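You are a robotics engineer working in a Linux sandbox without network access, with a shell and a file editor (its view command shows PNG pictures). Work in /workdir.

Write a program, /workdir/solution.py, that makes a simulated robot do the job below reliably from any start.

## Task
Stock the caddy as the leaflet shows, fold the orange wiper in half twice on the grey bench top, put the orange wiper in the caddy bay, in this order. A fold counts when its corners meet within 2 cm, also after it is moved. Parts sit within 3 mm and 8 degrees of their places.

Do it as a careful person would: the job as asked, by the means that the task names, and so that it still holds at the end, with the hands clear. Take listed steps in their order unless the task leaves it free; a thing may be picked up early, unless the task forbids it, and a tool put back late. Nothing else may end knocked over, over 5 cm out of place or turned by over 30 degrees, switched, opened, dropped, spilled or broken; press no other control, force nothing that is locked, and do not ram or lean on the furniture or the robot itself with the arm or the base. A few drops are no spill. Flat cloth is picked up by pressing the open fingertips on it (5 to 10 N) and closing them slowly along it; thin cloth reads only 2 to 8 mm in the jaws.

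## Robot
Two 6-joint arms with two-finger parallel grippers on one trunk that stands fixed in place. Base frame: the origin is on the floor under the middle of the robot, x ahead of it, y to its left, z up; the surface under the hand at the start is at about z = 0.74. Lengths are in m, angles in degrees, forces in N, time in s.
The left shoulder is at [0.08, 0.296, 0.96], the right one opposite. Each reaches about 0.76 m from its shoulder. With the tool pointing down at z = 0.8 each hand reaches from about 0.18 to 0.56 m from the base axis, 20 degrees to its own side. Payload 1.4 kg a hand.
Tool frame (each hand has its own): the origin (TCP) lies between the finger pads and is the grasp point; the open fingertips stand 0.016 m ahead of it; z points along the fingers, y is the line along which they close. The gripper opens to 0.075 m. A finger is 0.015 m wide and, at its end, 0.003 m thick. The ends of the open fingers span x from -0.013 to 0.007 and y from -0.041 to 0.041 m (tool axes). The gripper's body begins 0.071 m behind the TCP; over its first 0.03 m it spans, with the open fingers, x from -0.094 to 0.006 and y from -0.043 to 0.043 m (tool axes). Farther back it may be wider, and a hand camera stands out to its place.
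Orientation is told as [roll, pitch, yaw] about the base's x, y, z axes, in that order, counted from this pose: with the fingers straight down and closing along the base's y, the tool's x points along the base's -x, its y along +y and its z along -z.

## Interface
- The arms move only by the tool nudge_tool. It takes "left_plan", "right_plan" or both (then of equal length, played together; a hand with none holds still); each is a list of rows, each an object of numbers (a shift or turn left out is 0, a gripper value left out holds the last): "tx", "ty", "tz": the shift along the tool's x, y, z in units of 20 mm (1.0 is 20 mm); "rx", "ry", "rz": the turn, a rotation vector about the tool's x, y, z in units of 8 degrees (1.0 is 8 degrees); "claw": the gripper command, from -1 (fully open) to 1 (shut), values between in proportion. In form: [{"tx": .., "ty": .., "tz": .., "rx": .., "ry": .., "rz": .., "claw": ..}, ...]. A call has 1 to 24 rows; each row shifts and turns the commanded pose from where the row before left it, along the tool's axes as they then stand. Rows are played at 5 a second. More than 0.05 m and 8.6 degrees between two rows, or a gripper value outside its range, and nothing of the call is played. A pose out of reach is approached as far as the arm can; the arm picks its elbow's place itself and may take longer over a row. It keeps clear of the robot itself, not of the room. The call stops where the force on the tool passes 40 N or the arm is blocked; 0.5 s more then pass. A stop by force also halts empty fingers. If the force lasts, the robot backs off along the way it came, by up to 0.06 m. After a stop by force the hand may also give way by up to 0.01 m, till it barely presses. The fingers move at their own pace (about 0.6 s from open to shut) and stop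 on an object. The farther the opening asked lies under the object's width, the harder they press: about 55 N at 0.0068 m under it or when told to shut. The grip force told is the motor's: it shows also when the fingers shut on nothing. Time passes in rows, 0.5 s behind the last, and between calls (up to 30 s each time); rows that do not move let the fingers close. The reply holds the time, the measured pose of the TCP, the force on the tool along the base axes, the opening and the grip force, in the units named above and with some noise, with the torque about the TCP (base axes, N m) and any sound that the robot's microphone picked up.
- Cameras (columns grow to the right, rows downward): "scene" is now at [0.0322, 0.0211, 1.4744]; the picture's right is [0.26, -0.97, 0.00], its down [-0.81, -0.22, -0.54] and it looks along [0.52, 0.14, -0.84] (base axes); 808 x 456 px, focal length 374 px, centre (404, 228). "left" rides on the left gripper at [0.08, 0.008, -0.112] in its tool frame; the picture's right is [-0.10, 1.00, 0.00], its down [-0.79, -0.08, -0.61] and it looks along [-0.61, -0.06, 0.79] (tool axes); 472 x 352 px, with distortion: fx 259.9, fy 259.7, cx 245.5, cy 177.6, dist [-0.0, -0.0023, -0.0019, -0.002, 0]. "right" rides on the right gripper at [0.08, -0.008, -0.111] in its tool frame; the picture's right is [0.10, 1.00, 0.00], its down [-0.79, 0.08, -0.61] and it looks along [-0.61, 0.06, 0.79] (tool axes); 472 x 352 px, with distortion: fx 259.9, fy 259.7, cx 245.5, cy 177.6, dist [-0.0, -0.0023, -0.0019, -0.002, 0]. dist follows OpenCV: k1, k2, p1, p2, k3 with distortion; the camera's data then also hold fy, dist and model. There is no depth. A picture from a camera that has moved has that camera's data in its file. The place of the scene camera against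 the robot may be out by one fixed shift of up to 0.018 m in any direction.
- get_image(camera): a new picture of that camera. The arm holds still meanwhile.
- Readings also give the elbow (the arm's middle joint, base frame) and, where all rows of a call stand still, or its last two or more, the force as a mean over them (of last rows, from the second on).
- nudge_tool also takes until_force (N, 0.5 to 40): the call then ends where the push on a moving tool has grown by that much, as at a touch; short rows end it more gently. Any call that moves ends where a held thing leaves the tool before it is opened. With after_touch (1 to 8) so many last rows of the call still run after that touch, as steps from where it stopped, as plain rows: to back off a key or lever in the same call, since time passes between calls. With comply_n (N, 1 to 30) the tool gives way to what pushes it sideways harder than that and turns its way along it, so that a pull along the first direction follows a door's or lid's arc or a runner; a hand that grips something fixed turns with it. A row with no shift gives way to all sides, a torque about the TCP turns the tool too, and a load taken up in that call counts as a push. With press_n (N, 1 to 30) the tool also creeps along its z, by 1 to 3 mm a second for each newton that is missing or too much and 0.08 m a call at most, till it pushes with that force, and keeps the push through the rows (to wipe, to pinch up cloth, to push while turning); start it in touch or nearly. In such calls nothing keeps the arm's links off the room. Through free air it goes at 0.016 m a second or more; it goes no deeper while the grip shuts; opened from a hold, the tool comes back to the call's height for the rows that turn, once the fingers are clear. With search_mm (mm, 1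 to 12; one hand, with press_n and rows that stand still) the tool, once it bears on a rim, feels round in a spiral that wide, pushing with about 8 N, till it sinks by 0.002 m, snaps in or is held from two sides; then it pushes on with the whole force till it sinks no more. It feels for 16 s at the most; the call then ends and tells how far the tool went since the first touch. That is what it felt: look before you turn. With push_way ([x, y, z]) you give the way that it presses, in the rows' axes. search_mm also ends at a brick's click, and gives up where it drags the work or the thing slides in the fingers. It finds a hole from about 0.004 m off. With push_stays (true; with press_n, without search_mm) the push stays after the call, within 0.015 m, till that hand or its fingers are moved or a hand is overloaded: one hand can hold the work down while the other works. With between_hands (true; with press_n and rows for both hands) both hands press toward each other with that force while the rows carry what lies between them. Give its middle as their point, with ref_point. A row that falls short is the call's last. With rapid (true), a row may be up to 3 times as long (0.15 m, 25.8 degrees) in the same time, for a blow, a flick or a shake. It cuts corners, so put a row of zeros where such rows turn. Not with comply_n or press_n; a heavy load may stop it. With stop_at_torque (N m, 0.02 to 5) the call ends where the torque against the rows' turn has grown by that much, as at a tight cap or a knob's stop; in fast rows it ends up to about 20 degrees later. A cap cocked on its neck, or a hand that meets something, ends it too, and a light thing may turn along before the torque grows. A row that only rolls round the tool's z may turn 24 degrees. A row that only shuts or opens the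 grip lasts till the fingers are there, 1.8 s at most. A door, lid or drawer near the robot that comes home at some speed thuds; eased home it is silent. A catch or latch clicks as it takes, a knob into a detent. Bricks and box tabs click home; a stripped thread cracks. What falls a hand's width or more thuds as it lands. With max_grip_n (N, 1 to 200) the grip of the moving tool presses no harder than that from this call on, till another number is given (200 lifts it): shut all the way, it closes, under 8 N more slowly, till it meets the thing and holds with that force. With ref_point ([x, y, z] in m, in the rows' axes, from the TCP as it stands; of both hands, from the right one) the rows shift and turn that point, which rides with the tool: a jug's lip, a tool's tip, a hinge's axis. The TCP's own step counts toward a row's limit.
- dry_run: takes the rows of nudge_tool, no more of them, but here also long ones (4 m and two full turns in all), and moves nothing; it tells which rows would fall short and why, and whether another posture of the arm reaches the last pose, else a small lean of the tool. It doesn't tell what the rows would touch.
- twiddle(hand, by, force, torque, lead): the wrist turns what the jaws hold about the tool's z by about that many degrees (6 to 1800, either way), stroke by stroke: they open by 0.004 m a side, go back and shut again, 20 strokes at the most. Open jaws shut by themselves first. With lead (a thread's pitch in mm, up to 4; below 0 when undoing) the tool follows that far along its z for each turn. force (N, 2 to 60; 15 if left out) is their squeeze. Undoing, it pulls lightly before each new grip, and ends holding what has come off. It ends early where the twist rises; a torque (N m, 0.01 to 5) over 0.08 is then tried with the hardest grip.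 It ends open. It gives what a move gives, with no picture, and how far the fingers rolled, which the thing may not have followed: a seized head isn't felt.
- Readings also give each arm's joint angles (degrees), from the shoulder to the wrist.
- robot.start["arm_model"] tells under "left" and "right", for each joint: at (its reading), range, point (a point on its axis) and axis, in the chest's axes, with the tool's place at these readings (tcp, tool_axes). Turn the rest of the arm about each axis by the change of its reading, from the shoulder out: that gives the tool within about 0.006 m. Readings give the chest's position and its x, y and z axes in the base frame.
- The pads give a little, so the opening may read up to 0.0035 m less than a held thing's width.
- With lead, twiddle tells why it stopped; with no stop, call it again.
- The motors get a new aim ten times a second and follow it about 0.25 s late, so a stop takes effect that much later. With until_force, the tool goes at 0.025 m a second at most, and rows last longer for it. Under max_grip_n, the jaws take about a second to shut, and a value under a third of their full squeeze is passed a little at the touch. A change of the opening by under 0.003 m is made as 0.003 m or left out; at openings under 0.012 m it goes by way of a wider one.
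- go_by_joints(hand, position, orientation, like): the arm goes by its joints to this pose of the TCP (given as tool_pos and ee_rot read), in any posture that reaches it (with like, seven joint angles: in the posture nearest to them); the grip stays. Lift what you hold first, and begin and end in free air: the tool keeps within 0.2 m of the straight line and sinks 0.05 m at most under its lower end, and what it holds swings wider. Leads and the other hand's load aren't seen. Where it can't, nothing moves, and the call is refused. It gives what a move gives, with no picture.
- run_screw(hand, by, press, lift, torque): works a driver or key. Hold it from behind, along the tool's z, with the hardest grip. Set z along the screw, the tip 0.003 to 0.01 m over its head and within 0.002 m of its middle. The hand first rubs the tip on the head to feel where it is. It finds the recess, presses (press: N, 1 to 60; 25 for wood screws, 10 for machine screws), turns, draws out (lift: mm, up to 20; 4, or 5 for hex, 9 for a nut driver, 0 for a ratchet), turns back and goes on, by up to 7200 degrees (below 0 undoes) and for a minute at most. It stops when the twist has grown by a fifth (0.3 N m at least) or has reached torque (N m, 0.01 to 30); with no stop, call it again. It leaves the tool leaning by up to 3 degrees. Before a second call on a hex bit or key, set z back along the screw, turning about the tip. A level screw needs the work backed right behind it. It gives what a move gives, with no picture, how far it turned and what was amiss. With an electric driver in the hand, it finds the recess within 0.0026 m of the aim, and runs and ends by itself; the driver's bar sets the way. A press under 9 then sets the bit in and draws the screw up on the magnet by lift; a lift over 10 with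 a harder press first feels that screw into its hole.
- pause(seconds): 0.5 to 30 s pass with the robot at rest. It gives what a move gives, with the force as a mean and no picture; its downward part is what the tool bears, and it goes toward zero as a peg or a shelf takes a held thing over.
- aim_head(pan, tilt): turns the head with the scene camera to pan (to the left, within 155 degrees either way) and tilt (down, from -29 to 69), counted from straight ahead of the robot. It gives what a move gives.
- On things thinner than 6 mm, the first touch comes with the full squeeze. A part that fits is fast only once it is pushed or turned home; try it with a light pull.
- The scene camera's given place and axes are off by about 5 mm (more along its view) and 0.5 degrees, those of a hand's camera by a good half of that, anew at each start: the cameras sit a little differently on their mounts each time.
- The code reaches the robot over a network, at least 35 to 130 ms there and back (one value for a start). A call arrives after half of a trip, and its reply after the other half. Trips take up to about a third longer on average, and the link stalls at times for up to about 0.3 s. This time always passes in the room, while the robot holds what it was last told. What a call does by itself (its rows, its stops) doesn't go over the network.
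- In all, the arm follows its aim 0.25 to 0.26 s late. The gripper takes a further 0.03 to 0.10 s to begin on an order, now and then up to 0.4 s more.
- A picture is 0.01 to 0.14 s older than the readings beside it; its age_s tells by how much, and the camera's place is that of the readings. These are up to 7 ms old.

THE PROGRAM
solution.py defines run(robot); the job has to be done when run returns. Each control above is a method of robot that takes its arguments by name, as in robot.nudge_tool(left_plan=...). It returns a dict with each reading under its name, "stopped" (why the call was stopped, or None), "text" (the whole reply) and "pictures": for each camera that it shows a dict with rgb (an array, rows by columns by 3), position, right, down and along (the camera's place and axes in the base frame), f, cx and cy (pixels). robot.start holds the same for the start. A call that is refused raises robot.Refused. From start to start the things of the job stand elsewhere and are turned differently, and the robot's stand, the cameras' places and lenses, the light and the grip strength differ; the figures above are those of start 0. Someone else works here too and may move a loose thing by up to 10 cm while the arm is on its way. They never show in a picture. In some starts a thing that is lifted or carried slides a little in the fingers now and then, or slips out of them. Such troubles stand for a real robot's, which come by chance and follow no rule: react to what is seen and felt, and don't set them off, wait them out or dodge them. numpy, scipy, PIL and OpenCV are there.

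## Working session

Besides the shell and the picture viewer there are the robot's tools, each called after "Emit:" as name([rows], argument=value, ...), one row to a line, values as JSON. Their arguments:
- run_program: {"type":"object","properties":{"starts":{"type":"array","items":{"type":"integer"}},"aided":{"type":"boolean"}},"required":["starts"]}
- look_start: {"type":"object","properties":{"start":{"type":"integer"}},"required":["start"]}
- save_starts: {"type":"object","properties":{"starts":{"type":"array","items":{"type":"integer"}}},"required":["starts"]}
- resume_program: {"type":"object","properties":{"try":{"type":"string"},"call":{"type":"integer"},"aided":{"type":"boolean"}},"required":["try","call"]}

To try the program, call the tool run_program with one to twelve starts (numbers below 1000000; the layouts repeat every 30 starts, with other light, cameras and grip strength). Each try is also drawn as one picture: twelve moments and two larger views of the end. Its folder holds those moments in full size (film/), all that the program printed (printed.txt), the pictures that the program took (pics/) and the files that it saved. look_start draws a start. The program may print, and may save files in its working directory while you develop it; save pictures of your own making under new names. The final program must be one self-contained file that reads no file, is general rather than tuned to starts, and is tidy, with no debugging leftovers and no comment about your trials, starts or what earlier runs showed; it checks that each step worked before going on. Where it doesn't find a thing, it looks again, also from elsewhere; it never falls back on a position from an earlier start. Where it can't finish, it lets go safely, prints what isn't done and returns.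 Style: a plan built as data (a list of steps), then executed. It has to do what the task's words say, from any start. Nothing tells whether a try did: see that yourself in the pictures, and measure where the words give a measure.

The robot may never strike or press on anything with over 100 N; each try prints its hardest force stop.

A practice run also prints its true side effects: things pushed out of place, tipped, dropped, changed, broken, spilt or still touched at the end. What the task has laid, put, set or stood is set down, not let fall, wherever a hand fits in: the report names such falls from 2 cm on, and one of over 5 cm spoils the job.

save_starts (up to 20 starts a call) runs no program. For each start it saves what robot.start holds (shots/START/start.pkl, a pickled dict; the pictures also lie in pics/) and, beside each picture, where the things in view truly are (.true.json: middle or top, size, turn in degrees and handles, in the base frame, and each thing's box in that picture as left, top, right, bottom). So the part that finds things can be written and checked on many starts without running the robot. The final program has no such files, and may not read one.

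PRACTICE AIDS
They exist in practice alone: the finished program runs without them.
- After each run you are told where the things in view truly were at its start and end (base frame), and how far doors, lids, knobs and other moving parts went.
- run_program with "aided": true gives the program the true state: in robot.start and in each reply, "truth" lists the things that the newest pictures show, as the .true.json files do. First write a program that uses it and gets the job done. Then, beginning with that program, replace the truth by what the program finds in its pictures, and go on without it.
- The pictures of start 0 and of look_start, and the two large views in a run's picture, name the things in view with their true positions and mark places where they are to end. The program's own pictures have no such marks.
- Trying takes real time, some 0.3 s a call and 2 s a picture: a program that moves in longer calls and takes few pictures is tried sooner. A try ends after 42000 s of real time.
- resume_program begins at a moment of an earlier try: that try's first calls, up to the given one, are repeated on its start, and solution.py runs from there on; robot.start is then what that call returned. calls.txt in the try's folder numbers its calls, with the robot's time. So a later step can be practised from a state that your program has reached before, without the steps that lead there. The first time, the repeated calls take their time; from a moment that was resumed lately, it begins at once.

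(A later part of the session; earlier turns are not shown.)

```bash
cd /workdir/dev; cat src/66_folding.py
```

```text
# ---------------------------------------------------------------- folding the wiper

HALF_SIDE = 0.148
TAUT = 0.003
# For a number of plies: how deep their edge is gathered, how high the finger on them stands, and the weight on the fingers.
GATHERS = {1: (0.032, 0.0014, 4.5), 2: (0.036, 0.0038, 4.5), 4: (0.04, 0.0065, 5.0)}
# The patch of bench, along the edge and inward from the fingertips, that shows once all plies are gathered.
BARED = Chart((-0.02, -0.024), (-0.005, -0.015), 0.002)
# Stations of a held edge: how far it is inward of its place, and how high.
DRAWING = [(0.292, 0.303), (0.231, 0.256), (0.165, 0.216), (0.099, 0.161), (0.05, 0.099), (0.017, 0.047), (0, 0.008)]
TRAILING = [(0.215, 0.165), (0.19, 0.128), (0.15, 0.112), (0.11, 0.095), (0.07, 0.068), (0.03, 0.035), (0, 0.012)]
# Stretches of the way over the second fold, each with the hand's roll, turn and lean at its end.
FLIPPING = [([(0.26, 0.05), (0.23, 0.088), (0.173, 0.11), (0.121, 0.1)], (-35, -30, 15)),
            ([(0.072, 0.067)], (-50, -25, 10)),
            ([(0.043, 0.04), (0.025, 0.026), (0.015, 0.014)], (-60, 0, 0))]
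# Stations of the crease on its way into the bay: how far it is left of the bay's middle, and how high.
INTO_BAY = [(-0.24, 0.075), (-0.16, 0.085), (-0.08, 0.085), (-0.015, 0.06), (0.027, 0.035), (0.048, 0.012)]
END_GAP, CREEP = 0.03, 0.004
CORNER_OPENING, STROKE = 0.036, 0.066
CREASED = 0.09


@dataclass
class Hem:
    """An edge of the wiper with a corner for each hand. The cloth lies ahead of it, or behind it if it is mirrored."""

    corners: dict
    mirrored: bool = False

    @classmethod
    def near(cls, outline, heading=180):
        """The side of a four-sided outline that faces a heading."""
        return cls({hand: outline.frame[(outline.frame @ level(heading - 45 * side)).argmax()] for hand, side in SIDE.items()})

    @classmethod
    def running(cls, corner, heading, length, mirrored=False):
        return cls({"left": corner, "right": corner + length * level(heading)}, mirrored)

    @property
    def middle(self):
        return np.mean(list(self.corners.values()), 0)

    @property
    def length(self):
        return np.linalg.norm(self.corners["right"] - self.corners["left"])

    @property
    def along(self):
        return unit(self.corners["right"] - self.corners["left"])

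    @property
    def inward(self):
        return np.cross(UP, self.along) * (-1 if self.mirrored else 1)

    def ways(self, hand):
        """The directions of the cloth's two edges from a corner."""
        return np.array([self.inward, SIDE[hand] * self.along])


def smooth_hem(outline, far, depth, within):
    """The near or far hem, if it has its full length and the cloth lies smooth for a depth behind it."""
    for left, right in permutations(outline.corners, 2):
        hem = Hem({"left": left.point, "right": right.point}, far)
        offsets = (outline.points[outline.sure] - hem.middle) @ np.c_[hem.along, hem.inward]
        along, inward = offsets[offsets[:, 1] < depth].T
        flaws = [abs(hem.length - WIPER_SIDE), left.blunt, right.blunt, np.abs(np.minimum(WIPER_SIDE / 2 - np.abs(along), inward)).max()]
        if hem.along[1] < -0.75 and max(flaws) < 0.1: dbg('hem', far, np.round(flaws, 3), round(outline.area / WIPER_SIDE**2, 2))  #dbg
        if hem.along[1] < -0.75 and max(flaws) < within:
            return hem


def near_hem(outline, within=0.02):
    return smooth_hem(outline, False, 0.04, within)


def gather(edge, inward, facing, plies):
    """A pinch that takes all plies at a point of an edge: one fingertip pins them, the other sweeps along the bench."""
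    depth, rise, weight = GATHERS[plies]
    place = edge + (depth - 0.008) / 2 * inward + (BENCH_Z - WIPER_Z + 0.0008 + 0.33 * rise) * UP
    return Pinch(place, inward, depth + 0.008, inward * (depth + 0.008) / 2, facing, rise=rise, weight=weight)


def edge_gathers(hem, hand, inset):
    inside = SIDE[hand] * hem.along
    return [gather(hem.corners[hand] + (gap + inset) * inside, hem.inward, facing * inside, 1) for facing, gap in ((1, 0.006), (-1, 0.021))]


def middle_pleats(line, hand):
    """Pleats that raise the end of a line across the cloth."""
    inside = SIDE[hand] * line.along
    return [Pinch(line.corners[hand] + gap * inside, level(heading_of(line.inward) + turn), facing=facing * inside, cost=(turn / 10) ** 2)
            for facing, gap in ((1, 0.01), (-1, 0.024)) for turn in (0, -15, 15, -30, 30) if facing == SIDE[hand]]


def hem_holds(room, hem, pinches_at):
    """Holds for both hands at the ends of an edge, or None."""
    if hem is None or min(corner[0] for corner in hem.corners.values()) < room.front + 0.008:
        return None
    holds, cost = best_holds(room, {hand: pinches_at(hem, hand) for hand in SIDE})
    dbg('chosen', cost, holds and [(round(h.heading), h.lean) for h in holds.values()])  #dbg
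    return holds if cost < 40 else None


def ends_on(outline, line):
    """A line across the cloth, with its ends on the outline."""
    along, across = ((outline.points - line.middle) @ np.c_[line.along, line.inward]).T
    ends = {hand: along[(np.abs(across) < 0.015) & (side * along < 0)] for hand, side in SIDE.items()}
    return Hem({hand: line.middle + line.along * np.median(np.r_[each, 0]) for hand, each in ends.items()})


def middle_line(room, outline):
    """The line across the middle of the open cloth, measured from the hem that trailed, and the holds for its ends; or None."""
    hem = room.trailed is not None and smooth_hem(outline, room.trailed == 0, HALF_SIDE + 0.02, 0.023)
    if hem:
        middle = ends_on(outline, Hem({hand: corner + HALF_SIDE * hem.inward for hand, corner in hem.corners.items()}))
        holds = hem_holds(room, middle, middle_pleats)
        return holds and (middle, holds)


def lies_flat(rig, room, outline):
    """Whether the cloth lies open and square, where the hands can take it."""
    return bool(outline.area > 0.915 * WIPER_SIDE**2 and middle_line(room, outline))


def lies_halved(rig, room, outline, within=0.03):
    return bool(outline.misfit(HALF_SIDE, 2 * HALF_SIDE) < within and Hem.near(outline).length > 1.5 * HALF_SIDE)


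def lies_stacked(rig, room, outline, within=0.04):
    return outline.misfit(HALF_SIDE, HALF_SIDE) < within


def lies_in_bay(rig, room, outline):
    offsets = carry(np.linalg.inv(room.caddy), outline.points) - BAY_MIDDLE
    return np.abs(offsets[:, :2]).max() < BAY_HALF + 0.008 and lies_stacked(rig, room, outline)


def corner_offsets(outline, hem, corner, depth, within=0.025):
    """How far inward of a hem's expected corner its edge and, for a depth, its side show; None for what is hidden."""
    offsets = (outline.points[outline.sure] - hem.corners[corner]) @ hem.ways(corner).T
    found = [None, None]
    for axis, last in enumerate((0.075, depth)):
        run = offsets[:, 1 - axis] - (found[0] or 0)
        near = (np.abs(offsets[:, axis]) < within) & (run > 0.006) & (run < last)
        if near.sum() > 10:
            found[axis] = np.median(offsets[near, axis])
    dbg('edge off', corner, found)  #dbg
    return found


def sight_edge(rig, edge, within=0.025, depth=0.045):
    """The edge with its corners where the hands' cameras show them."""
    corners = {}
    for hand, corner in edge.corners.items():
        across, along = corner_offsets(Outline(rig.look(hand), corner), edge, hand, depth, within)
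        corners[hand] = corner + (across or 0) * edge.inward + (along or 0) * SIDE[hand] * edge.along
    return replace(edge, corners=corners)


def take_hem(rig, room, hem, holds, sighted=True):
    """Take an edge, sighted again from close by; tells the holds and where each lies from its corner, along the edge and inward."""
    if holds is None:
        raise Trouble("the hands cannot take the wiper where it lies")
    hover_over(rig, room, holds, 0.04)
    seen = sight_edge(rig, hem) if sighted else hem
    holds = {hand: hold.moved(pose_of(seen.corners[hand] - hem.corners[hand])) for hand, hold in holds.items()}
    caught = pinch_up(rig, holds)
    again = {hand: hold.moved(pose_of(0.009 * SIDE[hand] * hem.along)) for hand, hold in holds.items() if hand not in caught}
    if again:
        hover_over(rig, room, again, 0.025)
        caught |= close_on(rig, again)
    holds = {hand: caught[hand] for hand in SIDE}
    offsets = {hand: (hold.pinch.at(0) - seen.corners[hand]) @ np.c_[seen.along, seen.inward] for hand, hold in holds.items()}
    return holds, {hand: offset - [SIDE[hand] * TAUT, 0] for hand, offset in offsets.items()}


def hinged(along):
    """The stiffness of hands that turn most easily about an edge."""
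    return np.r_[6 - 5.5 * along[:2] ** 2, 3]


def tracks_over(place, offsets, stations):
    """Ways for both hands through stations: distances inward of their places on an edge, and heights."""
    return {hand: place.corners[hand] + offset @ [place.along, place.inward] + np.asarray(stations) @ [place.inward, UP] for hand, offset in offsets.items()}


def axes_of(holds):
    return {hand: hold.axes for hand, hold in holds.items()}


def hang_and_lay(rig, room, hem, axes, offsets, place, stations):
    """Lift a held edge to the first station over a place and go through the others; tells the hands' axes for that place."""
    turn = turn_about_z(wrapped(heading_of(place.along) - heading_of(hem.along)))
    axes, tracks = {hand: turn[:3, :3] @ each for hand, each in axes.items()}, tracks_over(place, offsets, stations)
    carry_wiper(rig, room, {hand: track[0] for hand, track in tracks.items()}, axes, stiffness=hinged(unit(hem.along + place.along)))
    rig.look('scene'); W('hanging'); ST('hang')  #dbg
    lead_wiper(rig, room, {hand: track[1:] for hand, track in tracks.items()}, axes, stiffness=hinged(place.along))
    return axes


def open_along(rig, way, weight, opening=0.04, hands=SIDE):
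    """Open the hands while they move along a way by half of their opening, and lift them."""
    [rig.look(hand) for hand in hands]; ST('down')  #dbg
    openings = line(0.003, opening, 8)
    rig.press({hand: [shifted(rig.arms[hand].pose, each / 2 * way) for each in openings] for hand in hands},
              dict.fromkeys(hands, [weight * (0.7 * way - UP)] * len(openings)), dict.fromkeys(hands, openings))
    lift_off(rig, dict.fromkeys(hands, weight), 0.045)


def draw_back(rig, room, near, holds):
    """Hang the open cloth from its near hem and lay it out toward the robot."""
    place = Hem.running(working_corner(room) + [0.006, 0.015, 0], -92, WIPER_SIDE)
    holds, offsets = take_hem(rig, room, near, holds)
    axes = hang_and_lay(rig, room, near, axes_of(holds), offsets, place, DRAWING)
    ends = tracks_over(place, offsets, [0, BENCH_Z - WIPER_Z])
    touch_down(rig, {hand: at_tip(end, axes[hand]) for hand, end in ends.items()}, dict.fromkeys(SIDE, 3.0))
    open_along(rig, -place.inward, 3.0)
    room.trailed = 0


def turn_over(rig, room, near, holds, sighted=True):
    """Hang the open cloth from its near hem and lay it out away from the robot, so that the other hem comes near."""
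    place = Hem.running(working_corner(room) + [0.31, -0.005, 0.012], -90, min(near.length + 0.025, WIPER_SIDE), mirrored=True)
    holds, offsets = take_hem(rig, room, near, holds, sighted)
    hang_and_lay(rig, room, near, axes_of(holds), offsets, place, DRAWING)
    let_go(rig, room)
    room.trailed = 180


def fold_first(rig, room, outline):
    """Lift the cloth by its middle line until the halves hang, and lay them down with their corners toward the robot."""
    if not lies_flat(rig, room, outline):
        raise Trouble("the wiper does not lie flat")
    middle, holds = middle_line(room, outline)
    dbg_flat()  #dbg
    place = Hem.running(working_corner(room) + [0.15, -0.015, 0], -90, WIPER_SIDE, mirrored=True)
    holds, offsets = take_hem(rig, room, middle, holds, sighted=False)
    hang_and_lay(rig, room, middle, axes_of(holds), offsets, place, TRAILING)
    open_along(rig, -place.inward, 0.0)
    room.goes = []


def corner_pleats(hem, corner):
    """Pleats along a hem that take the top ply alone, near one of its corners."""
    inward, way = hem.ways(corner)
    place = hem.corners[corner] + 0.009 * inward + (0.0105 + CORNER_OPENING / 2) * way
    return [Pinch(place, way, CORNER_OPENING, way * CORNER_OPENING / 2, inward, weight=6.0)]


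def corner_strokes(hem, corner, inset):
    """Pinches to be opened along an edge: the inner fingertip pins the plies while the outer one glides out to the corner."""
    return [Pinch(hem.corners[corner] + (0.019 - 0.003 * facing) * aside + (inset + STROKE / 2) * way + 0.001 * UP, -way, STROKE,
                  way * STROKE / 2, facing * aside, cost, rise=0.0012, weight=5.0)
            for cost, (aside, way) in zip((0, 10), permutations(hem.ways(corner))) for facing in (1, -1)]


def in_turns(rig, room, pinches):
    """Holds for the pinches: for both hands at once if there is room, else for one while the other is out of the way."""
    holds = len(pinches) == 2 and best_holds(room, pinches)[0]
    if holds:
        yield holds
        return
    for hand, some in pinches.items():
        park(rig, room, [other(hand)])
        yield choose_holds(room, {hand: some}, rig.arms[other(hand)].balls)


def top_outline(room, outline):
    """The folded cloth's outline at the height of its upper plies."""
    return Outline(outline.view, z=room.floor(outline.middle) + 0.003)


def corners_to_mind(room, outline):
    """The near edge of the folded cloth, and for each hand that is needed the end of it where the cloth's corners lie."""
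    hem = Hem.near(top_outline(room, outline))
    if hem.length > 1.5 * HALF_SIDE:
        return hem, {hand: hand for hand in SIDE}
    return hem, {"left" if hem.middle[1] > 0 else "right": "right"}


def smooth_corners(rig, room, outline):
    """Stroke curls and ripples out of the folded cloth's corners; the second stroke ends on the hem."""
    (hem, corners), openings = corners_to_mind(room, outline), line(0.003, STROKE, 12)
    for inset in (0.0, 0.008):
        for holds in in_turns(rig, room, {hand: corner_strokes(hem, corner, inset) for hand, corner in corners.items()}):
            hover_over(rig, room, holds, 0.035, 0.003)
            weights = {hand: hold.pinch.weight for hand, hold in holds.items()}
            misses = touch_down(rig, {hand: hold.pose(0) for hand, hold in holds.items()}, weights)
            rig.press({hand: [shifted(hold.pose(each), misses[hand]) for each in openings] for hand, hold in holds.items()},
                      {hand: [3 * hold.pinch.way - weights[hand] * UP] * len(openings) for hand, hold in holds.items()},
                      dict.fromkeys(holds, openings))
            lift_off(rig, weights, 0.035)
            [rig.look(hand) for hand in holds]; ST(f'ironed v{_D.n-1}')  #dbg


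def comb_out(rig, room, outline):
    """Glide with open fingers just over the twice folded cloth, from its crease to its far open corner."""
    far = Hem.near(top_outline(room, outline), 0)
    start, end = far.corners["left"] + np.array([(0.058, 0.128), (0.042, 0)]) @ far.ways("left") + 0.008 * UP
    hold = choose_holds(room, {"right": [Pinch((start + end) / 2, far.inward, 0.045)]}, rig.arms["left"].balls)["right"]
    hover_over(rig, room, {"right": hold.moved(pose_of((start - end) / 2))}, 0.035)
    rig.settle({"right": at_tip(start, hold.axes)}, within=0.002, step=0.02)
    rig.move({"right": [at_tip(end, hold.axes)]}, step=0.012, touching=True)
    dbg('ST comb', fmt(tips(rig)['right'] - end))  #dbg
    rig.shift({"right": 0.04 * UP})


def smooth_stack(rig, room, outline):
    """Turn out the far corner if it has lagged behind in the second fold, and smooth the near one."""
    for _ in range(3):
        dbg('ST creased', round(outline.creased, 3))  #dbg
        if outline.creased < CREASED:
            break
        comb_out(rig, room, outline)
        outline = look_over(rig, room)
    smooth_corners(rig, room, outline)


def sight_plies(rig, room, outline):
    """Where the folded cloth's corners lie: the top ply's corner and the outline's tip, from close by."""
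    (hem, corners), found = corners_to_mind(room, outline), {}
    for holds in in_turns(rig, room, {hand: corner_pleats(hem, corner) for hand, corner in corners.items()}):
        hover_over(rig, room, holds, 0.045, FULL_OPENING)
        found |= {hand: ply_corners(rig.look(hand), hem.corners[corners[hand]], hem.ways(corners[hand])) for hand in holds}
    dbg_plies(hem, found, outline)  #dbg
    return found


def corners_meet(rig, room, outline, within):
    return all(np.linalg.norm(tip - top) < within for top, tip in sight_plies(rig, room, outline).values())


def halves_match(rig, room, outline):
    return corners_meet(rig, room, outline, 0.02) and lies_halved(rig, room, outline, 0.02)


def quarters_match(rig, room, outline):
    return corners_meet(rig, room, outline, 0.03) and lies_stacked(rig, room, outline, 0.03)


def reopen(rig, room, outline):
    """Open the cloth that lies folded in half by the corners of its top ply."""
    hem = Hem({hand: top for hand, (top, _) in sight_plies(rig, room, outline).items()})
    turn_over(rig, room, hem, choose_holds(room, {hand: corner_pleats(hem, hand) for hand in SIDE}), sighted=False)


def side_edge(outline, hand):
    """The folded cloth's edge on a hand's side, from its near corner to its far one."""
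    edge = Hem.near(outline, 90 * SIDE[hand])
    return Hem({"left": edge.corners[other(hand)], "right": edge.corners[hand]}, mirrored=hand == "left")


def sight_corner(rig, hand, edge, depth=0.045):
    """The edge moved to where a hand's camera shows its near corner."""
    across, along = corner_offsets(Outline(rig.look(hand), edge.corners["left"], edge.middle[2]), edge, "left", depth)
    shift = (across or 0) * edge.inward + (along or 0) * edge.along
    return replace(edge, corners={each: point + shift for each, point in edge.corners.items()})


def rolled(axes, roll, turn=0, lean=0):
    """Axes of a hand that has rolled about the edge that it holds, its back toward the left, and then turned and leaned."""
    rolling = Rotation.from_rotvec(roll * level(heading_of(axes[:, 1]) + 90), degrees=True)
    return (Rotation.from_euler("zy", [turn, -lean], degrees=True) * rolling).as_matrix() @ axes


def slip_off(rig, hand, opening):
    """Open a hand with its lower finger at rest, and draw it back, out from under the edge that it held."""
    rig.look(hand); ST('down')  #dbg
    _, across, ahead = rig.arms[hand].pose[:3, :3].T
    rig.shift({hand: opening / 2 * across * np.sign(across[2])}, jaws={hand: opening}, rest=2)
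    rig.shift({hand: -0.06 * ahead}, step=0.012)


def stays_behind(view, edge):
    """Whether a ply still lies on the bench beside the fingers that have gathered an edge."""
    places = at_height(tip_of(view.tool), edge.middle[2]) + BARED.points(0)[..., :2] @ [edge.along, edge.inward]
    dbg_behind(view, places)  #dbg
    return view.sample(view.project(places), wiper_cover(view)).mean() > 0.4


def take_edge(rig, room, edge, inset, plies):
    """Gather all plies of an edge with the right hand, at an inset from its near corner; tells the hold and the edge as seen."""
    park(rig, room, ["left"])
    pinch = gather(edge.corners["left"] + inset * edge.along, edge.inward, edge.along, plies)
    holds = choose_holds(room, {"right": [pinch]}, rig.arms["left"].balls)
    hover_over(rig, room, holds, 0.04)
    seen = sight_corner(rig, "right", edge)
    ST('taking')  #dbg
    return close_on(rig, {"right": holds["right"].moved(pose_of(seen.middle - edge.middle))})["right"], seen


def fold_second(rig, room, outline):
    """Take the doubled cloth's left end and bring it over onto the right one."""
    goal = side_edge(outline, "right")
    hold, edge = take_edge(rig, room, side_edge(outline, "left"), END_GAP, 2)
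    if stays_behind(rig.look("right"), edge):
        back = hold.pinch.at(0) - 0.01 * edge.inward + np.outer([0.025, 0.012], UP)
        lead_wiper(rig, room, {"right": back}, {"right": rolled(hold.axes, 30)}, stiffness=hinged(edge.along))
        slip_off(rig, "right", 0.035)
        raise Trouble("the fingers did not catch both plies")
    inset = (hold.pinch.at(0) - edge.corners["left"]) @ edge.along
    for stations, angles in FLIPPING:
        track = goal.corners["left"] + (inset + CREEP) * goal.along + np.array(stations) @ [goal.inward, UP]
        lead_wiper(rig, room, {"right": track}, {"right": rolled(hold.axes, *angles)}, stiffness=hinged(goal.along), step=0.02, rest=2)
        if stations is not FLIPPING[-1][0]:
            goal = sight_corner(rig, "right", goal, 0.03)
    rig.settle({"right": at_tip(track[-1], rig.arms["right"].pose[:3, :3])}, within=0.003, tries=1)
    dbg('aims', goal.corners["left"], track[-1], tips(rig))  #dbg
    slip_off(rig, "right", 0.016)


def stow_wiper(rig, room, outline):
    """Take the folded cloth by the middle of its crease and draw it over the rim into the bay, with its corners trailing."""
    crease = side_edge(top_outline(room, outline), "left")
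    hold, crease = take_edge(rig, room, crease, crease.length / 2 + 0.003, 4)
    start, (ahead, left, _) = hold.pinch.at(0), room.caddy[:3, :3].T
    stations = at_height(carry(room.caddy, BAY_MIDDLE), BAY_Z) + np.array(INTO_BAY) @ [left, UP]
    track = [start + 0.06 * UP, *(each for each in stations[:-2] if (each - start) @ left > 0.03), *stations[-2:]]
    axes = rolled(hold.axes, 30, heading_of(ahead) - heading_of(crease.along))
    lead_wiper(rig, room, {"right": track}, {"right": axes}, np.minimum(line(0, 3, len(track)), 1), stiffness=hinged(ahead), step=0.02)
    rig.look('scene'); ST('down')  #dbg
    rig.shift({"right": 0.004 * left}, jaws={"right": 0.016}, rest=2)
    rig.shift({"right": 0.02 * left + 0.008 * UP}, step=0.01)
    rig.shift({"right": 0.045 * UP - 0.005 * left})
```

```bash
cd /workdir/dev; cat src/60_wiper.py src/62_handling.py
```

```text
# ---------------------------------------------------------------- seeing the wiper

WIPER_SIDE = 0.292
WIPER_Z = BENCH_Z + 0.002
WIPER_CHART = Chart((0.10, -0.85), (0.90, 0.40), 0.001)


def wiper_cover(view):
    """For each pixel the share that the wiper takes up."""
    red, green, blue = np.moveaxis(view.smooth + 5, -1, 0)
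    orange = (red > 2.0 * blue) & (red > 1.45 * green) & (green > 1.27 * blue)
    core = ndimage.binary_opening(orange, np.ones((4, 4)))
    if core.sum() < 250:
        raise Trouble("the wiper is not seen")
    warm = view.rgb[..., 1] - view.rgb[..., 2]
    usual = blurred(warm * core, 4) / np.maximum(blurred(core, 4), 1e-6)
    usual = np.where(ndimage.binary_dilation(core, iterations=12), usual, np.inf)
    return np.where(core, 1, np.clip(warm / np.maximum(usual, 0.5 * np.median(warm[core])), 0, 1)).astype(np.float32)


@dataclass
class Corner:
    """Where two straight stretches of an outline meet: their directions from there, their lengths."""

    point: np.ndarray
    ways: np.ndarray
    lengths: np.ndarray
    blunt: float
    index: int

    @property
    def angle(self):
        return np.degrees(np.arccos(self.ways[0] @ self.ways[1]))


def line_through(points):
    """The middle and direction of the line that fits points, and their greatest distance from it."""
    offsets = points - points.mean(0)
    way = np.linalg.svd(offsets, full_matrices=False)[2][0]
    return points.mean(0), way * np.sign(way @ offsets[-1]), np.abs(np.cross(offsets, way)[:, 2]).max()


def crossing(a, a_way, b, b_way):
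    return a + a_way * np.cross(b - a, b_way)[2] / np.cross(a_way, b_way)[2]


class Outline:
    """The wiper's outline as if it all lay at one height, counter-clockwise from above.

    With near, it is the outline of the piece that shows most around that point.
    """

    def __init__(self, view, near=None, z=WIPER_Z):
        self.view, pixels = view, view.project(WIPER_CHART.points(z))
        self.seen = ~cover(view, grow=3, arms=False)(WIPER_CHART.points(z))
        mask = (view.sample(pixels, blurred(wiper_cover(view), 0.5)) > 0.5) & self.seen
        around = True if near is None else np.linalg.norm(WIPER_CHART.points(near[2]) - near, axis=-1) < 0.07
        self.mask = ndimage.binary_fill_holes(largest_patch(mask, around))
        if self.mask.sum() < 1000:
            raise Trouble("the wiper is not on the bench")
        border = cv2.findContours(self.mask.astype(np.uint8), cv2.RETR_EXTERNAL, cv2.CHAIN_APPROX_NONE)[0][0]
        places = ndimage.gaussian_filter1d(WIPER_CHART.place(border[:, 0, ::-1]), 1.5, axis=0, mode="wrap")
        run = np.cumsum(np.linalg.norm(places - np.roll(places, 1, 0), axis=1))
        even = np.arange(0, run[-1], 0.001)
        self.points = np.c_[np.stack([np.interp(even, run, each) for each in places.T], 1), np.full(len(even), z)]
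        self.sure = WIPER_CHART.read(ndimage.minimum_filter(self.seen, 7), self.points) > 0.5
        self.sure &= ~cover(view)(self.points)
        self.area = self.mask.sum() * WIPER_CHART.cell**2
        self.middle = at_height(WIPER_CHART.place(np.argwhere(self.mask).mean(0)), z)

    def farthest(self, heading):
        return self.points[(self.points @ level(heading)).argmax()]

    def inward_at(self, tip):
        """The heading from a tip of the outline into the cloth."""
        gaps = np.linalg.norm(self.points - tip, axis=1)
        return heading_of(self.points[gaps < gaps.min() + 0.03].mean(0) - tip)

    @cached_property
    def depth(self):
        return ndimage.distance_transform_edt(self.mask) * WIPER_CHART.cell

    @cached_property
    def creased(self):
        """The share of the cloth's inner part that shows sharp changes in shade."""
        red = self.view.sample(self.view.project(WIPER_CHART.points(self.middle[2])))[..., 0]
        return (ndimage.gaussian_gradient_magnitude(np.log(red + 20), 1.5)[self.depth > 0.02] > 0.017).mean()

    @cached_property
    def corners(self):
        before, after = (unit(np.roll(self.points, shift, 0) - self.points) for shift in (20, -20))
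        bend = np.degrees(np.arctan2(np.cross(-before, after)[:, 2], -(before * after).sum(1)))
        corners = []
        for index in np.flatnonzero((bend == ndimage.maximum_filter1d(bend, 41, mode="wrap")) & (bend > 45)):
            sides = [(index + way * np.arange(8, 320)) % len(bend) for way in (1, -1)]
            if not all(self.sure[side[5:22]].all() for side in sides):
                continue
            lengths = [max(n for n in range(20, 313, 4) if n == 20 or line_through(self.points[side[:n]])[2] < 0.004)
                       for side in sides]
            (a, a_way, _), (b, b_way, _) = (line_through(self.points[side[:min(n, 50)]]) for side, n in zip(sides, lengths))
            point = crossing(a, a_way, b, b_way)
            corners.append(Corner(point, np.array([a_way, b_way]), (np.array(lengths) + 8) / 1000,
                                  np.linalg.norm(self.points - point, axis=1).min(), index))
        return corners

    @cached_property
    def frame(self):
        """The corners of the four straight lines that fit best, counter-clockwise."""
        corners = np.c_[cv2.boxPoints(cv2.minAreaRect(self.points[:, :2].astype(np.float32))), [self.middle[2]] * 4]
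        corners = corners[np.argsort(heading_of(corners - self.middle))]
        for reach in (0.04, 0.015, 0.008):
            lines = []
            for start, side in zip(corners, np.roll(corners, -1, 0) - corners):
                share = (self.points - start) @ side / (side @ side)
                near = (np.abs(share - 0.5) < 0.42) & (np.abs(np.cross(self.points - start, unit(side))[:, 2]) < reach)
                lines.append(line_through(self.points[near])[:2] if near.sum() > 20 else (start, unit(side)))
            corners = np.array([crossing(*lines[k - 1], *lines[k]) for k in range(4)])
        return corners

    def misfit(self, length, width):
        """By how much the outline departs from a rectangle of this size."""
        sides = np.roll(self.frame, -1, 0) - self.frame
        lengths = np.linalg.norm(sides, axis=1)
        outside = np.cross(self.points[:, None] - self.frame, unit(sides))[..., 2].max(1)
        skew = abs(unit(sides[0] - sides[2]) @ (sides[1] - sides[3])) / 2
        dbg('misfit', lengths, round(outside.max(), 4), round(outside.min(), 4), round(skew, 4))  #dbg
        return max(min(np.abs(lengths - np.roll([length, width] * 2, k)).max() for k in (0, 1)),
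                   outside.max(), -outside.min() / 2, skew / 2)


PLY_CHART = Chart((-0.03, -0.03), (0.09, 0.07), 0.00075)
# The steps in shade that mark a ply's edge, where it is straight and where it is wavy.
STRAIGHT_STEP, WAVY_STEP = 0.008, 0.018
# Along a ply's edge: the cost of a cell without a mark, the worth of one on the outline, the cost of a bend, the weight of the next cell.
UNMARKED, ON_RIM, BEND, FADING = 0.65, 0.13, 0.08, 0.99


def edge_filter(angle):
    """A filter for sharp steps in shade across a line at an angle to the rows."""
    along, across = np.tensordot(turn_about_z(angle)[:2, :2], np.mgrid[-7:8, -7:8][::-1], 1)
    narrow, wide = (across * np.exp(-((across / width) ** 2 + (along / 2) ** 2) / 2) for width in (0.8, 1.6))
    return narrow / (narrow * across).sum() - wide / (wide * across).sum()


def ply_marks(shade):
    """How surely each cell lies on a step from shade to light that runs roughly along the rows."""
    slope = ndimage.gaussian_filter(shade, (1.1, 3.0), order=(1, 0))
    straight = (slope - ndimage.median_filter(slope, (9, 1))) / STRAIGHT_STEP
    wavy = np.max([cv2.filter2D(shade.copy(), -1, edge_filter(angle)) for angle in range(-40, 41, 20)], 0) / WAVY_STEP
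    return np.maximum(np.clip(straight, 0, 0.88), np.clip(wavy, 0, 1))


def best_runs(gains):
    """For each cell the most that can be gained on a fairly straight way from there to the last column."""
    runs = gains.copy()
    for column in reversed(range(gains.shape[1] - 1)):
        ahead = FADING * runs[:, column + 1]
        runs[:, column] += np.maximum(ahead, ndimage.maximum_filter1d(ahead, 3) - BEND)
    return runs


def ply_corners(view, corner, ways):
    """The top ply's corner near a corner of the folded wiper, and the tip of the outline that lies farthest from it.

    ways are the directions of the two edges from that corner. The top ply's edges run
    along the outline, or within it as sharp steps from shade to light.
    """
    offsets = PLY_CHART.points(0)[..., :2]
    places = corner + offsets @ ways
    pixels, hidden = view.project(places), cover(view, grow=3, arms=False)(places)
    cloth = largest_patch(ndimage.binary_fill_holes(view.sample(pixels, blurred(wiper_cover(view), 0.5)) > 0.5) & ~hidden)
    if cloth.sum() < 1500:
        raise Trouble("the wiper's corner is not seen")
    depth, shade = ndimage.distance_transform_edt(cloth | hidden), np.log(view.sample(pixels)[..., 0] + 20)
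    scores = np.zeros(cloth.shape)
    for turned in (np.asarray, np.transpose):
        within, on_rim = ply_marks(turned(shade)) - UNMARKED, ON_RIM - 0.02 * (turned(depth) - 1)
        scores += turned(best_runs(np.select([turned(hidden), turned(depth) > 3.5, turned(depth) > 0], [0, within, on_rim], -1)))
    top = places[cloth][scores[cloth].argmax()]
    tips = [places[cloth][(offsets[cloth] @ shares).argmin()] for shares in ([1, 0.45], [0.45, 1])]
    return top, max(tips, key=lambda tip: np.linalg.norm(tip - top))


# ---------------------------------------------------------------- handling the wiper

PLEAT_OPENING = 0.040
SHUT = 0.0
MOST_ROLL = 0.3
# Openings of the jaws: empty, the least with a good hold, the most with one ply, the most with any cloth.
EMPTY, THINNEST, ONE_PLY, THICKEST = 0.0002, 0.0008, 0.0031, 0.018


@dataclass
class Pinch:
    """A grip on flat cloth: the place between the open fingertips and the way from the first to the second.

    Fingertips that stand on the cloth draw its top ply into a pleat; on the bench astride a corner they
    gather all plies. The hand moves by drift while its fingers close. facing, if given,
    tells which way round the hand has to stand. The second fingertip stands higher than the first by rise.
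    """

    place: np.ndarray
    way: np.ndarray
    opening: float = PLEAT_OPENING
    drift: np.ndarray = field(default_factory=lambda: np.zeros(3))
    facing: np.ndarray = None
    cost: float = 0.0
    rise: float = 0.0
    weight: float = 7.0

    def at(self, opening):
        return self.place + self.drift * max(1 - opening / self.opening, 0)

    def moved(self, motion):
        turn = motion[:3, :3]
        return replace(self, place=carry(motion, self.place), way=turn @ self.way, drift=turn @ self.drift,
                       facing=None if self.facing is None else turn @ self.facing)


@dataclass
class Hold:
    """A pinch and the hand's heading and lean for it."""

    pinch: Pinch
    heading: float
    lean: float
    cost: float = 0.0

    @property
    def axes(self):
        return tool_axes(self.heading, self.lean)

    def pose(self, opening=FULL_OPENING):
        span = np.clip(opening + 0.003, 0.016, self.pinch.opening)
        roll = np.cross(self.pinch.way, UP) * min(self.pinch.rise / span, MOST_ROLL)
        return at_tip(self.pinch.at(opening), Rotation.from_rotvec(roll).as_matrix() @ self.axes)

    def moved(self, motion):
        return replace(self, pinch=self.pinch.moved(motion), heading=self.heading + heading_of(motion[:3, 0]))


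def tips(rig, hands=SIDE):
    return {hand: tip_of(rig.arms[hand].pose) for hand in hands}


def holds_for(room, hand, pinch):
    """The ways in which a hand can take a pinch, each with the arm's balls there."""
    holds = [Hold(replace(pinch, facing=level(heading)), heading, lean, pinch.cost + (lean / 25) ** 2)
             for heading in wrapped(heading_of(pinch.way) + np.array([-90, 90])) for lean in range(-20, 56, 5)
             if pinch.facing is None or pinch.facing @ level(heading) > -1e-6]
    poses = np.array([[hold.pose(), hold.pose(0), shifted(hold.pose(), 0.04 * UP)] for hold in holds])
    points, axes = poses[..., :3, 3], poses[..., :3, :3]
    fits = room.arms[hand].reaches(points, axes, 0.012, 5).all(1)
    twists = wrapped(heading_of(axes[..., 1]) - 90 - heading_of(points - arm_root(hand)))
    balls = [arm_balls(hand, points[:, k], axes[:, k], pinch.opening * (k != 1)) for k in range(poses.shape[1])]
    costs = crowding(np.min([room.clearance(each) for each in balls], 0), 0.015) + ((twists / 70) ** 4).max(1)
    return [(replace(holds[k], cost=holds[k].cost + costs[k]), [(middles[k], radii) for middles, radii in balls])
            for k in np.flatnonzero(fits & (costs < 100))]


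def best_holds(room, pinches, idle=None):
    """The cheapest holds, out of several pinches for each hand, that keep the arms apart; and their cost.

    idle holds the balls of an arm that stays where it is.
    """
    options = [[option for pinch in some for option in holds_for(room, hand, pinch)] for hand, some in pinches.items()]
    choices = [(sum(hold.cost for hold, _ in each), *zip(*each)) for each in product(*options)]
    best, least = None, 200
    for cost, holds, balls in sorted(choices, key=lambda choice: choice[0]):
        if cost < least:
            cost += crowding(min(map(balls_apart, balls[0], repeat(idle) if idle else balls[1])) - 0.012, 0.025)
        if cost < least:
            best, least = dict(zip(pinches, holds)), cost
    return best, least


def choose_holds(room, pinches, idle=None):
    holds, cost = best_holds(room, pinches, idle)
    if holds is None:
        raise Trouble("the hands cannot take the wiper where it lies")
    dbg('chosen', round(cost, 1), [(round(h.heading), h.lean, h.pinch.place[:2]) for h in holds.values()])  #dbg
    return holds


def hover_over(rig, room, holds, height, opening=None):
    travel(rig, room, {hand: shifted(hold.pose(), height * UP) for hand, hold in holds.items()},
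           jaws={hand: opening or hold.pinch.opening for hand, hold in holds.items()})


def touch_down(rig, poses, weights):
    """Bring fingertips straight down until they press with their weights; returns how far off they are."""
    rig.settle({hand: shifted(pose, 0.009 * UP) for hand, pose in poses.items()}, within=0.002, step=0.02)
    rig.press({hand: [shifted(pose, z * UP) for z in (0.006, 0.003, 0.001, 0, 0)] for hand, pose in poses.items()},
              {hand: [-share * weights[hand] * UP for share in (0, 0, 0, 0.5, 1)] for hand in poses})
    misses = {hand: tips(rig)[hand] - tip_of(pose) for hand, pose in poses.items()}
    dbg('touch', {hand: (np.round(1e3 * misses[hand], 1), rig.arms[hand].force) for hand in poses})  #dbg
    return {hand: np.clip(miss, (-0.01, -0.01, -0.004), (0.01, 0.01, 0.03)) for hand, miss in misses.items()}


def lift_off(rig, weights, height=0.025, opening=None):
    """Take the weights off the fingertips before they rise, so that they do not skid."""
    rises, shares = (0, 0, 0.003, 0.01, height), (0.6, 0.2, 0, 0, 0)
    rig.press({hand: [shifted(rig.arms[hand].pose, rise * UP) for rise in rises] for hand in weights},
              {hand: [-share * weight * UP for share in shares] for hand, weight in weights.items()},
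              None if opening is None else dict.fromkeys(weights, [opening] * len(rises)))


def pinch_up(rig, holds):
    """Press the fingertips on the cloth, close them along it and lift; returns the holds that caught it, as they came about."""
    weights = {hand: hold.pinch.weight for hand, hold in holds.items()}
    misses = touch_down(rig, {hand: hold.pose() for hand, hold in holds.items()}, weights)
    for until, push in ((0.014, 3.3), (SHUT, 1.6)):
        for _ in range(3):
            count = int(max(max(rig.arms[hand].opening for hand in holds) - until, 0) / 0.0036) + 1
            openings = {hand: line(rig.arms[hand].opening, until, count) for hand in holds}
            ways = {hand: [shifted(hold.pose(each), misses[hand]) if hold.pinch.drift.any() else hold.pose() for each in openings[hand]]
                    for hand, hold in holds.items()}
            forces = {hand: [push * unit(hold.pinch.drift) - weights[hand] * UP] * count for hand, hold in holds.items()}
            if not rig.press(ways, forces, openings):
                break
    lift_off(rig, weights, opening=SHUT)
    [rig.look(hand) for hand in holds]; W('closed')  #dbg
    dbg('closed', [rig.arms[hand].opening for hand in holds])  #dbg
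    return {hand: hold.moved(pose_of(at_height(misses[hand], 0))) for hand, hold in holds.items()
            if THINNEST <= rig.arms[hand].opening < THICKEST}


def close_on(rig, holds):
    caught = pinch_up(rig, holds)
    if len(caught) < len(holds):
        raise Trouble("the fingers did not catch the wiper")
    return caught


def lead_wiper(rig, room, tracks, ends, shares=None, step=0.025, **options):
    """Lead fingertips along equally long lists of points while the hands turn toward end axes."""
    wishes = {}
    for hand, track in tracks.items():
        start = rig.arms[hand].pose
        end = at_tip(track[-1], ends[hand])
        shares = line(0, 1, len(track)) if shares is None else shares
        wishes[hand] = [at_tip(point, turning(hand, start, end, share)) for point, share in zip(track, shares)]
    follow(rig, room, wishes, step=step, **options)
    if any(rig.arms[hand].opening < EMPTY for hand in tracks):
        raise Trouble("the wiper slipped out of the fingers")


def line(start, end, count):
    return np.linspace(start, end, count + 1)[1:]


def carry_wiper(rig, room, tops, axes, **options):
    """Lift the held cloth and bring the fingertips to their tops, turning it on the way."""
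    starts = tips(rig, tops)
    first, last = (np.mean(list(each.values()), 0) for each in (starts, tops))
    shares = line(0, 1, 10)
    late, early = np.clip(1.6 * shares - 0.6, 0, 1), np.minimum(2 * shares, 1)
    across, up = (late, early) if last[2] > first[2] + 0.05 else (shares, shares**3)
    middles = first + (last - first) * np.c_[across, across, up]
    tracks = {}
    for hand in tops:
        out, goal = starts[hand] - first, tops[hand] - last
        turns = heading_of(out) + wrapped(heading_of(goal) - heading_of(out)) * across
        spans = line(np.linalg.norm(out[:2]), np.linalg.norm(goal[:2]), len(shares))
        tracks[hand] = middles + level(turns) * spans[:, None] + shares[:, None] * goal[2] * UP
    lead_wiper(rig, room, tracks, axes, across, step=0.03, rest=3, **options)


def span_of(rig):
    return np.linalg.norm(np.subtract(*tips(rig).values()))


def park(rig, room, hands=SIDE):
    away = [hand for hand in hands if gap(rig.arms[hand].pose, park_pose(hand))[0] > 0.05]
    if away:
        travel(rig, room, {hand: park_pose(hand) for hand in away})


def look_over(rig, room):
    """The wiper's outline with the hands out of the way; where it does not show, the head looks round."""
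    park(rig, room)
    outline = None
    for pan in (0, -25, 25):
        if pan:
            rig.take(rig.robot.aim_head(pan=pan, tilt=HEAD_TILT))
        with suppress(Trouble):
            outline = Outline(rig.look("scene"))
            break
    if pan:
        rig.take(rig.robot.aim_head(pan=0, tilt=HEAD_TILT))
    if outline is None:
        raise Trouble("the wiper is not found")
    dbg_survey(outline)  #dbg
    if not pan and (room.floor(outline.points) == BENCH_Z).all():
        follow_caddy(rig, room, outline.view)
    return outline


def let_go(rig, room, hands=SIDE):
    """Bring held cloth down well within the bench's edge, open the hands and take them out of the way."""
    holding = {hand: tip for hand, tip in tips(rig, hands).items() if rig.arms[hand].opening < THICKEST and tip[2] > WIPER_Z + 0.035}
    with suppress(Trouble):
        if holding:
            inward = max(room.front + 0.15 - min(tip[0] for tip in holding.values()), 0) * level(0)
            tracks = {hand: [tip + inward / 2, *line(tip + inward, at_height(tip + inward, WIPER_Z + 0.02), 4)] for hand, tip in holding.items()}
            lead_wiper(rig, room, tracks, {hand: rig.arms[hand].pose[:3, :3] for hand in holding})
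    rig.shift(dict.fromkeys(hands, 0.003 * UP), jaws=dict.fromkeys(hands, PLEAT_OPENING), rest=2)
    park(rig, room, hands)
```

```bash
cd /workdir/dev; cat src/64_spreading.py; cat build.py; cat plan.py; cat B.sh X2.sh T.sh; cat x10.py; ls /workdir; ls /workdir/runs 2>/dev/null | tail -20
```

```text
# ---------------------------------------------------------------- spreading the wiper out

SIDE_GAP = 0.04
TIP_DEPTH = 0.019
DIAGONAL = WIPER_SIDE * np.sqrt(2)
# Ways of fingertips that lay cloth out, from hanging free to lying: the distance to go and the height, in lengths of the cloth.
LONG_WAY = [(1.22, 1.1), (1.02, 0.93), (0.79, 0.78), (0.53, 0.53), (0.27, 0.27)]


def working_corner(room):
    """Where the near left corner of the wiper is to lie: beside the caddy, in reach of both hands."""
    return np.array([max(room.front + 0.015, 0.275), min(room.caddy[1, 3] - CADDY_HALF[1] - SIDE_GAP, 0), WIPER_Z])


def pleats_near(room, outline, tip, inset=0.011):
    """For some directions the pleat nearest to a tip that has both fingertips on the cloth."""
    places = Chart(tip - 0.1, tip + 0.1, 0.002).points(WIPER_Z).reshape(-1, 3)
    places[:, 0] = np.maximum(places[:, 0], max(room.front + 0.012, 0.262))
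    pinches = []
    for way in level(outline.inward_at(tip) + np.arange(-75, 90, 30)):
        draw = way * PLEAT_OPENING / 2
        inside = np.minimum(*(WIPER_CHART.read(outline.depth, places + side * draw) for side in (-1, 1)))
        costs = np.linalg.norm(places - tip, axis=1) + 5 * np.maximum(inset - inside, 0)
        pinches.append(Pinch(places[costs.argmin()], way, drift=draw, cost=costs.min() / 0.01))
    return pinches


def gathers_near(room, outline, tip):
    """For some directions the pinch that stands astride a tip and pushes its edges together."""
    offsets = outline.points[np.linalg.norm(outline.points - tip, axis=1) < 0.03] - tip
    pinches = []
    for turn, facing in product((0, -15, 15, -30, 30), (1, -1)):
        ahead, across = level(outline.inward_at(tip) + turn + np.array([0, 90]))
        depth = TIP_DEPTH - 0.004 * facing
        sides = offsets[offsets @ ahead < depth + 0.002] @ across
        place = at_height(tip + (depth - 0.008) * ahead + across * (sides.min() + sides.max()) / 2, BENCH_Z)
        pinches.append(Pinch(place, across, max(np.ptp(sides), 0.02) + 0.016, 0.008 * ahead, facing * ahead,
                             (turn / 12) ** 2, weight=4.5))
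    return pinches


def take_tips(rig, room, outline, wanted, pinches_near):
    """Pinch tips of the outline where a look from close by shows them; tells the heading of the cloth from each hand's own."""
    idle = next((arm.balls for hand, arm in rig.arms.items() if hand not in wanted), None)
    pinches = {hand: pinches_near(room, outline, tip) for hand, tip in wanted.items()}
    holds = choose_holds(room, pinches, idle)
    hover_over(rig, room, holds, 0.06)
    for hand, tip in wanted.items():
        closer = Outline(rig.look(hand), holds[hand].pinch.place)
        near = np.linalg.norm(closer.points - tip, axis=1) < 0.035
        if not near.any():
            raise Trouble("the wiper is not where it was")
        nearest = np.flatnonzero(near)[(closer.points[near] @ level(outline.inward_at(tip))).argmin()]
        dbg('closer', hand, tip[:2], np.round(1e3 * (closer.points[nearest] - tip)[:2]), closer.sure[nearest])  #dbg
        if closer.sure[nearest] and pinches_near is gathers_near:
            pinches[hand] = gathers_near(room, closer, closer.points[nearest])
        elif closer.sure[nearest]:
            pinches[hand] = [pinch.moved(pose_of(closer.points[nearest] - tip)) for pinch in pinches[hand]]
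        pinches[hand] = [replace(pinch, facing=level(holds[hand].heading)) for pinch in pinches[hand]
                         if pinch.facing is None or pinch.facing @ level(holds[hand].heading) > 0]
    holds = choose_holds(room, pinches, idle)
    hover_over(rig, room, holds, 0.03)
    close_on(rig, holds)
    return {hand: outline.inward_at(tip) - holds[hand].heading for hand, tip in wanted.items()}


def take_one_ply(rig, room, hand, heading, choices):
    """Pinch the tip that points toward a heading; again and in other ways while that takes no ply or several."""
    for left, pinches_near in reversed(list(enumerate(reversed(choices)))):
        outline = Outline(rig.look("scene"))
        try:
            twists = take_tips(rig, room, outline, {hand: outline.farthest(heading)}, pinches_near)
            if rig.arms[hand].opening < ONE_PLY or not left:
                return twists
        except Trouble:
            if not left:
                raise
        let_go(rig, room, [hand])


def track_to(end, heading, length, way):
    return np.array([at_height(end - length * back * level(heading), WIPER_Z + length * up) for back, up in way] + [end])


def stretch(rig):
    """Draw the hands apart until the cloth between them is taut."""
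    gain = 1
    while gain > 0.011 and span_of(rig) < DIAGONAL - 0.03:
        before = span_of(rig)
        rig.shift({"right": 0.022 * level(-90)}, step=0.012)
        gain = span_of(rig) - before
        dbg('stretch', round(before, 3), round(gain, 3), [arm.force[1] for arm in rig.arms.values()], [arm.opening for arm in rig.arms.values()])  #dbg


def lay_out(rig, room, twists, end, heading, length):
    """Lift held cloth of a length until it hangs free and draw it out toward a heading, with the hands turned to let it trail.

    The left hand, or else the right one, comes down at the end; two hands keep the cloth taut between them.
    """
    track, both = track_to(end, heading, length, LONG_WAY), len(twists) == 2
    track[0, 2] = max(track[0, 2], WIPER_Z + 0.31)
    aside, axes = {"left": 0 * UP, "right": both * span_of(rig) * level(-90)}, {}
    for hand, twist in twists.items():
        radials = heading_of(track + aside[hand] - arm_root(hand))
        trail, most = heading + 180 + 45 * both * SIDE[hand] * np.cos(np.radians(heading)), 100 - np.ptp(radials) / 2
        axes[hand] = tool_axes(radials.mean() + np.clip(wrapped(trail - twist - radials.mean()), -most, most), 0)
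    carry_wiper(rig, room, {hand: track[0] + aside[hand] for hand in twists}, axes)
    if both:
        stretch(rig)
        aside["right"] = (span_of(rig) - 0.004) * level(-90)
    rig.look('scene'); W('hanging')  #dbg
    lead_wiper(rig, room, {hand: track[1:] + aside[hand] for hand in twists}, axes)


def unfold(rig, room, heading):
    """Open the cloth corner by corner: what trails behind when it is drawn out is one of its own corners."""
    start, length = working_corner(room) + 0.015 * UP, DIAGONAL - TIP_DEPTH
    for count in range(5):
        twists = take_one_ply(rig, room, "right", heading, (gathers_near, pleats_near))
        lay_out(rig, room, twists, start + [0.12, -0.07 - length, 0], -90, length - 0.02)
        offsets = Outline(rig.look("scene")).points - tips(rig)["right"]
        trailing = offsets[np.linalg.norm(offsets, axis=1).argmax()]
        heading = heading_of(trailing)
        dbg('# drawn', np.linalg.norm(trailing)); W('drawn')  #dbg
        if np.linalg.norm(trailing) > length - 0.055 - 0.015 * count:
            break
        let_go(rig, room)
    else:
        raise Trouble("the wiper does not fall open")
    twists |= take_one_ply(rig, room, "left", heading, (gathers_near, pleats_near))
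    lay_out(rig, room, twists, start + [0.02, -0.03, 0], 180, DIAGONAL / 2)
    let_go(rig, room, ["right"])
    rig.look('scene'); dbg('# triangle'); W('triangle')  #dbg
    twists |= take_one_ply(rig, room, "right", 0, [partial(pleats_near, inset=inset) for inset in (0.02, 0.04, 0.011)])
    lay_out(rig, room, twists, working_corner(room) + [0.29, -0.02, 0.02], 0, 0.255)
    let_go(rig, room)
    room.trailed = 180


def tip_cost(room, corner):
    """How little a tip of the outline promises to be one of the cloth's own corners."""
    return corner.blunt / 0.01 + abs(corner.angle - 90) / 20 + 0.03 / corner.lengths.min() + 5 * (corner.point[0] < room.front)


def fetch_back(rig, room, outline):
    """Take cloth that lies on the caddy, or where its tips cannot be had, to the free part of the bench."""
    places = outline.middle + np.r_[np.zeros((1, 3)), 0.04 * level(np.arange(0, 360, 60))] + 0.006 * UP
    pleats = [Pinch(place, level(heading), cost=1e3 * np.sum((place - outline.middle) ** 2))
              for place in places[WIPER_CHART.read(outline.depth, places) > 0.015] for heading in range(0, 180, 30)]
    holds = choose_holds(room, {"right": pleats}, rig.arms["left"].balls)
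    hover_over(rig, room, holds, 0.05)
    close_on(rig, holds)
    lay_out(rig, room, {"right": 90 - holds["right"].heading}, working_corner(room) + [0.12, -0.3, 0.015], -90, 0.22)
    let_go(rig, room)


def spread_wiper(rig, room, outline):
    """One go at getting the cloth flat, by the means that its outline and the goes so far suggest."""
    park(rig, room)
    room.trailed = None
    clean, goes = near_hem(outline, 0.03), room.goes
    near = clean or Hem({hand: outline.farthest(180 - 50 * side) for hand, side in SIDE.items()})
    is_open = outline.area > 0.62 * WIPER_SIDE**2 and near.length > 0.19 and (len(goes) < 5 or "unfold" in goes[-5:])
    holds = is_open and hem_holds(room, near, partial(edge_gathers, inset=0 if clean else 0.008))
    if outline.middle[1] > room.caddy[1, 3] - CADDY_HALF[1] or not holds and goes[-4:] == ["unfold"] * 4:
        goes.append("fetch")
        fetch_back(rig, room, outline)
    elif not goes and lies_halved(rig, room, outline, 0.045):
        goes.append("reopen")
        reopen(rig, room, outline)
    elif holds and clean and goes[-2:] != ["draw back"] * 2:
        goes.append("draw back")
        draw_back(rig, room, near, holds)
    elif holds:
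        goes.append("turn over")
        turn_over(rig, room, near, holds)
    else:
        best = min(outline.corners, key=lambda corner: tip_cost(room, corner), default=None)
        goes.append("unfold")
        unfold(rig, room, heading_of(best.point - outline.middle) if goes[:-1] and best else -125)
#!/usr/bin/env python3
"""build.py [exp.py|dev|final] [start to use when resuming] : solution.py from src/ (+ dbg + experiment); also lib.py for offline use"""
import sys,glob,os,re,pickle
import numpy as np
os.chdir(os.path.dirname(os.path.abspath(__file__)))
src=''.join(open(f).read() for f in sorted(glob.glob('src/*.py')))
cal=pickle.load(open('calcache.pkl','rb')) if os.path.exists('calcache.pkl') else {}
L=lambda a:np.round(a,6).tolist()
for f in sorted(glob.glob('../runs/*/s*_cal.pkl')):
    c=pickle.load(open(f,'rb'))
    if int(f.split('/')[2].split('_')[0])<=136:
        for a,b in c['arms'].values():
            if len(a)==12: a[8]-=0.001
    if c.get('sig') and len(c['arms']['left'][0])==12: cal[c['sig']]=dict(start=int(f.split('/')[2].split('start')[1]),caddy=L(c['caddy']),scene=L(c['scene']),arms={h:(L(a),L(b)) for h,(a,b) in c['arms'].items()})
pickle.dump(cal,open('calcache.pkl','wb'))
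use=[s for s,c in cal.items() if len(sys.argv)>2 and c['start']==int(sys.argv[2])]
d=open('dbg.py').read()+f'\n_CAL={cal!r}\n_USE={use[0] if use else None}\n'
open('lib.py','w').write(src+'\n'+d+'\n_D.on=False\n')
if len(sys.argv)>1:
    if sys.argv[1]=='final':
        out=''.join(l for l in src.splitlines(True) if not l.rstrip().endswith('#dbg')).rstrip()+'\n'
    else:
        out=src+'\n'+d+'\n'+(open(sys.argv[1]).read() if sys.argv[1]!='dev' else '')+'\n_run=run\ndef run(robot):\n    try: _run(Rec(robot))\n    except Exception:\n        import traceback; dbg(traceback.format_exc()[-900:])\n'
    compile(out,'solution.py','exec'); open('../solution.py','w').write(out)
real_run=run
def layout_of(robot):
    return _CAL.get(start_sig(robot),{}).get('start')
def run(robot):
    n=layout_of(robot); parts,_D.until=ARGS
    with suppress(TimeUp):
        if n is None: _D.until+=100; return real_run(robot)
        rig,caddy=dev_setup(robot); plan=make_plan()
        if n in parts: room=replace(find_room(rig.look('scene'),rig.arms),caddy=caddy)
        else: room=dev_room(caddy,rig.arms); plan=plan[-7:]
        while True:
            dbg('DONE',execute(plan,rig,room)); plan=plan[-7:]
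#!/bin/bash
# B.sh template 'args' [start] [lib]
cd /workdir/dev; (cat ${4:-loop.py}; sed "s/ARGS/$2/" $1) > cur.py; python3 build.py cur.py ${3:-25}
#!/bin/bash
# X2.sh template RUN call [args]
cd /workdir/dev; cat xlib.py $1 > tmpl.py; python3 X.py tmpl.py "${4:-None}" $2 $3
#!/bin/bash
R=$(ls -d /workdir/runs/*_start* | tail -1); [ -n "$1" ] && R=/workdir/runs/$1; grep -a "ST \|TROUBLE\|Error\|line \|closed \[\|CRASH" $R/log.txt | grep -av "wiper closed" | sed 's/^\[[0-9]*s c\([0-9]*\) t[0-9.]*\] \(ST \)\?/c\1 /' | cut -c1-${2:-120}
def run(robot):
    rig,room=begin(robot,IDS); plan=make_plan()
    for k in ARGS:
        step=plan[k]; dbg_step(step,rig,room); step.do(rig,room); dbg('ST RESULT',_D.tag,step.check(rig,room))
dev
pics
runs
shots
solution.py
start0
view
197_start25
197_start26
197_start3
197_start4
197_start5
197_start6
197_start7
197_start8
198_start0
199_start0
200_start0
201_start0
202_start0
203_start0
204_start0
205_start0
206_start0
207_start0
208_start0
209_start0
```

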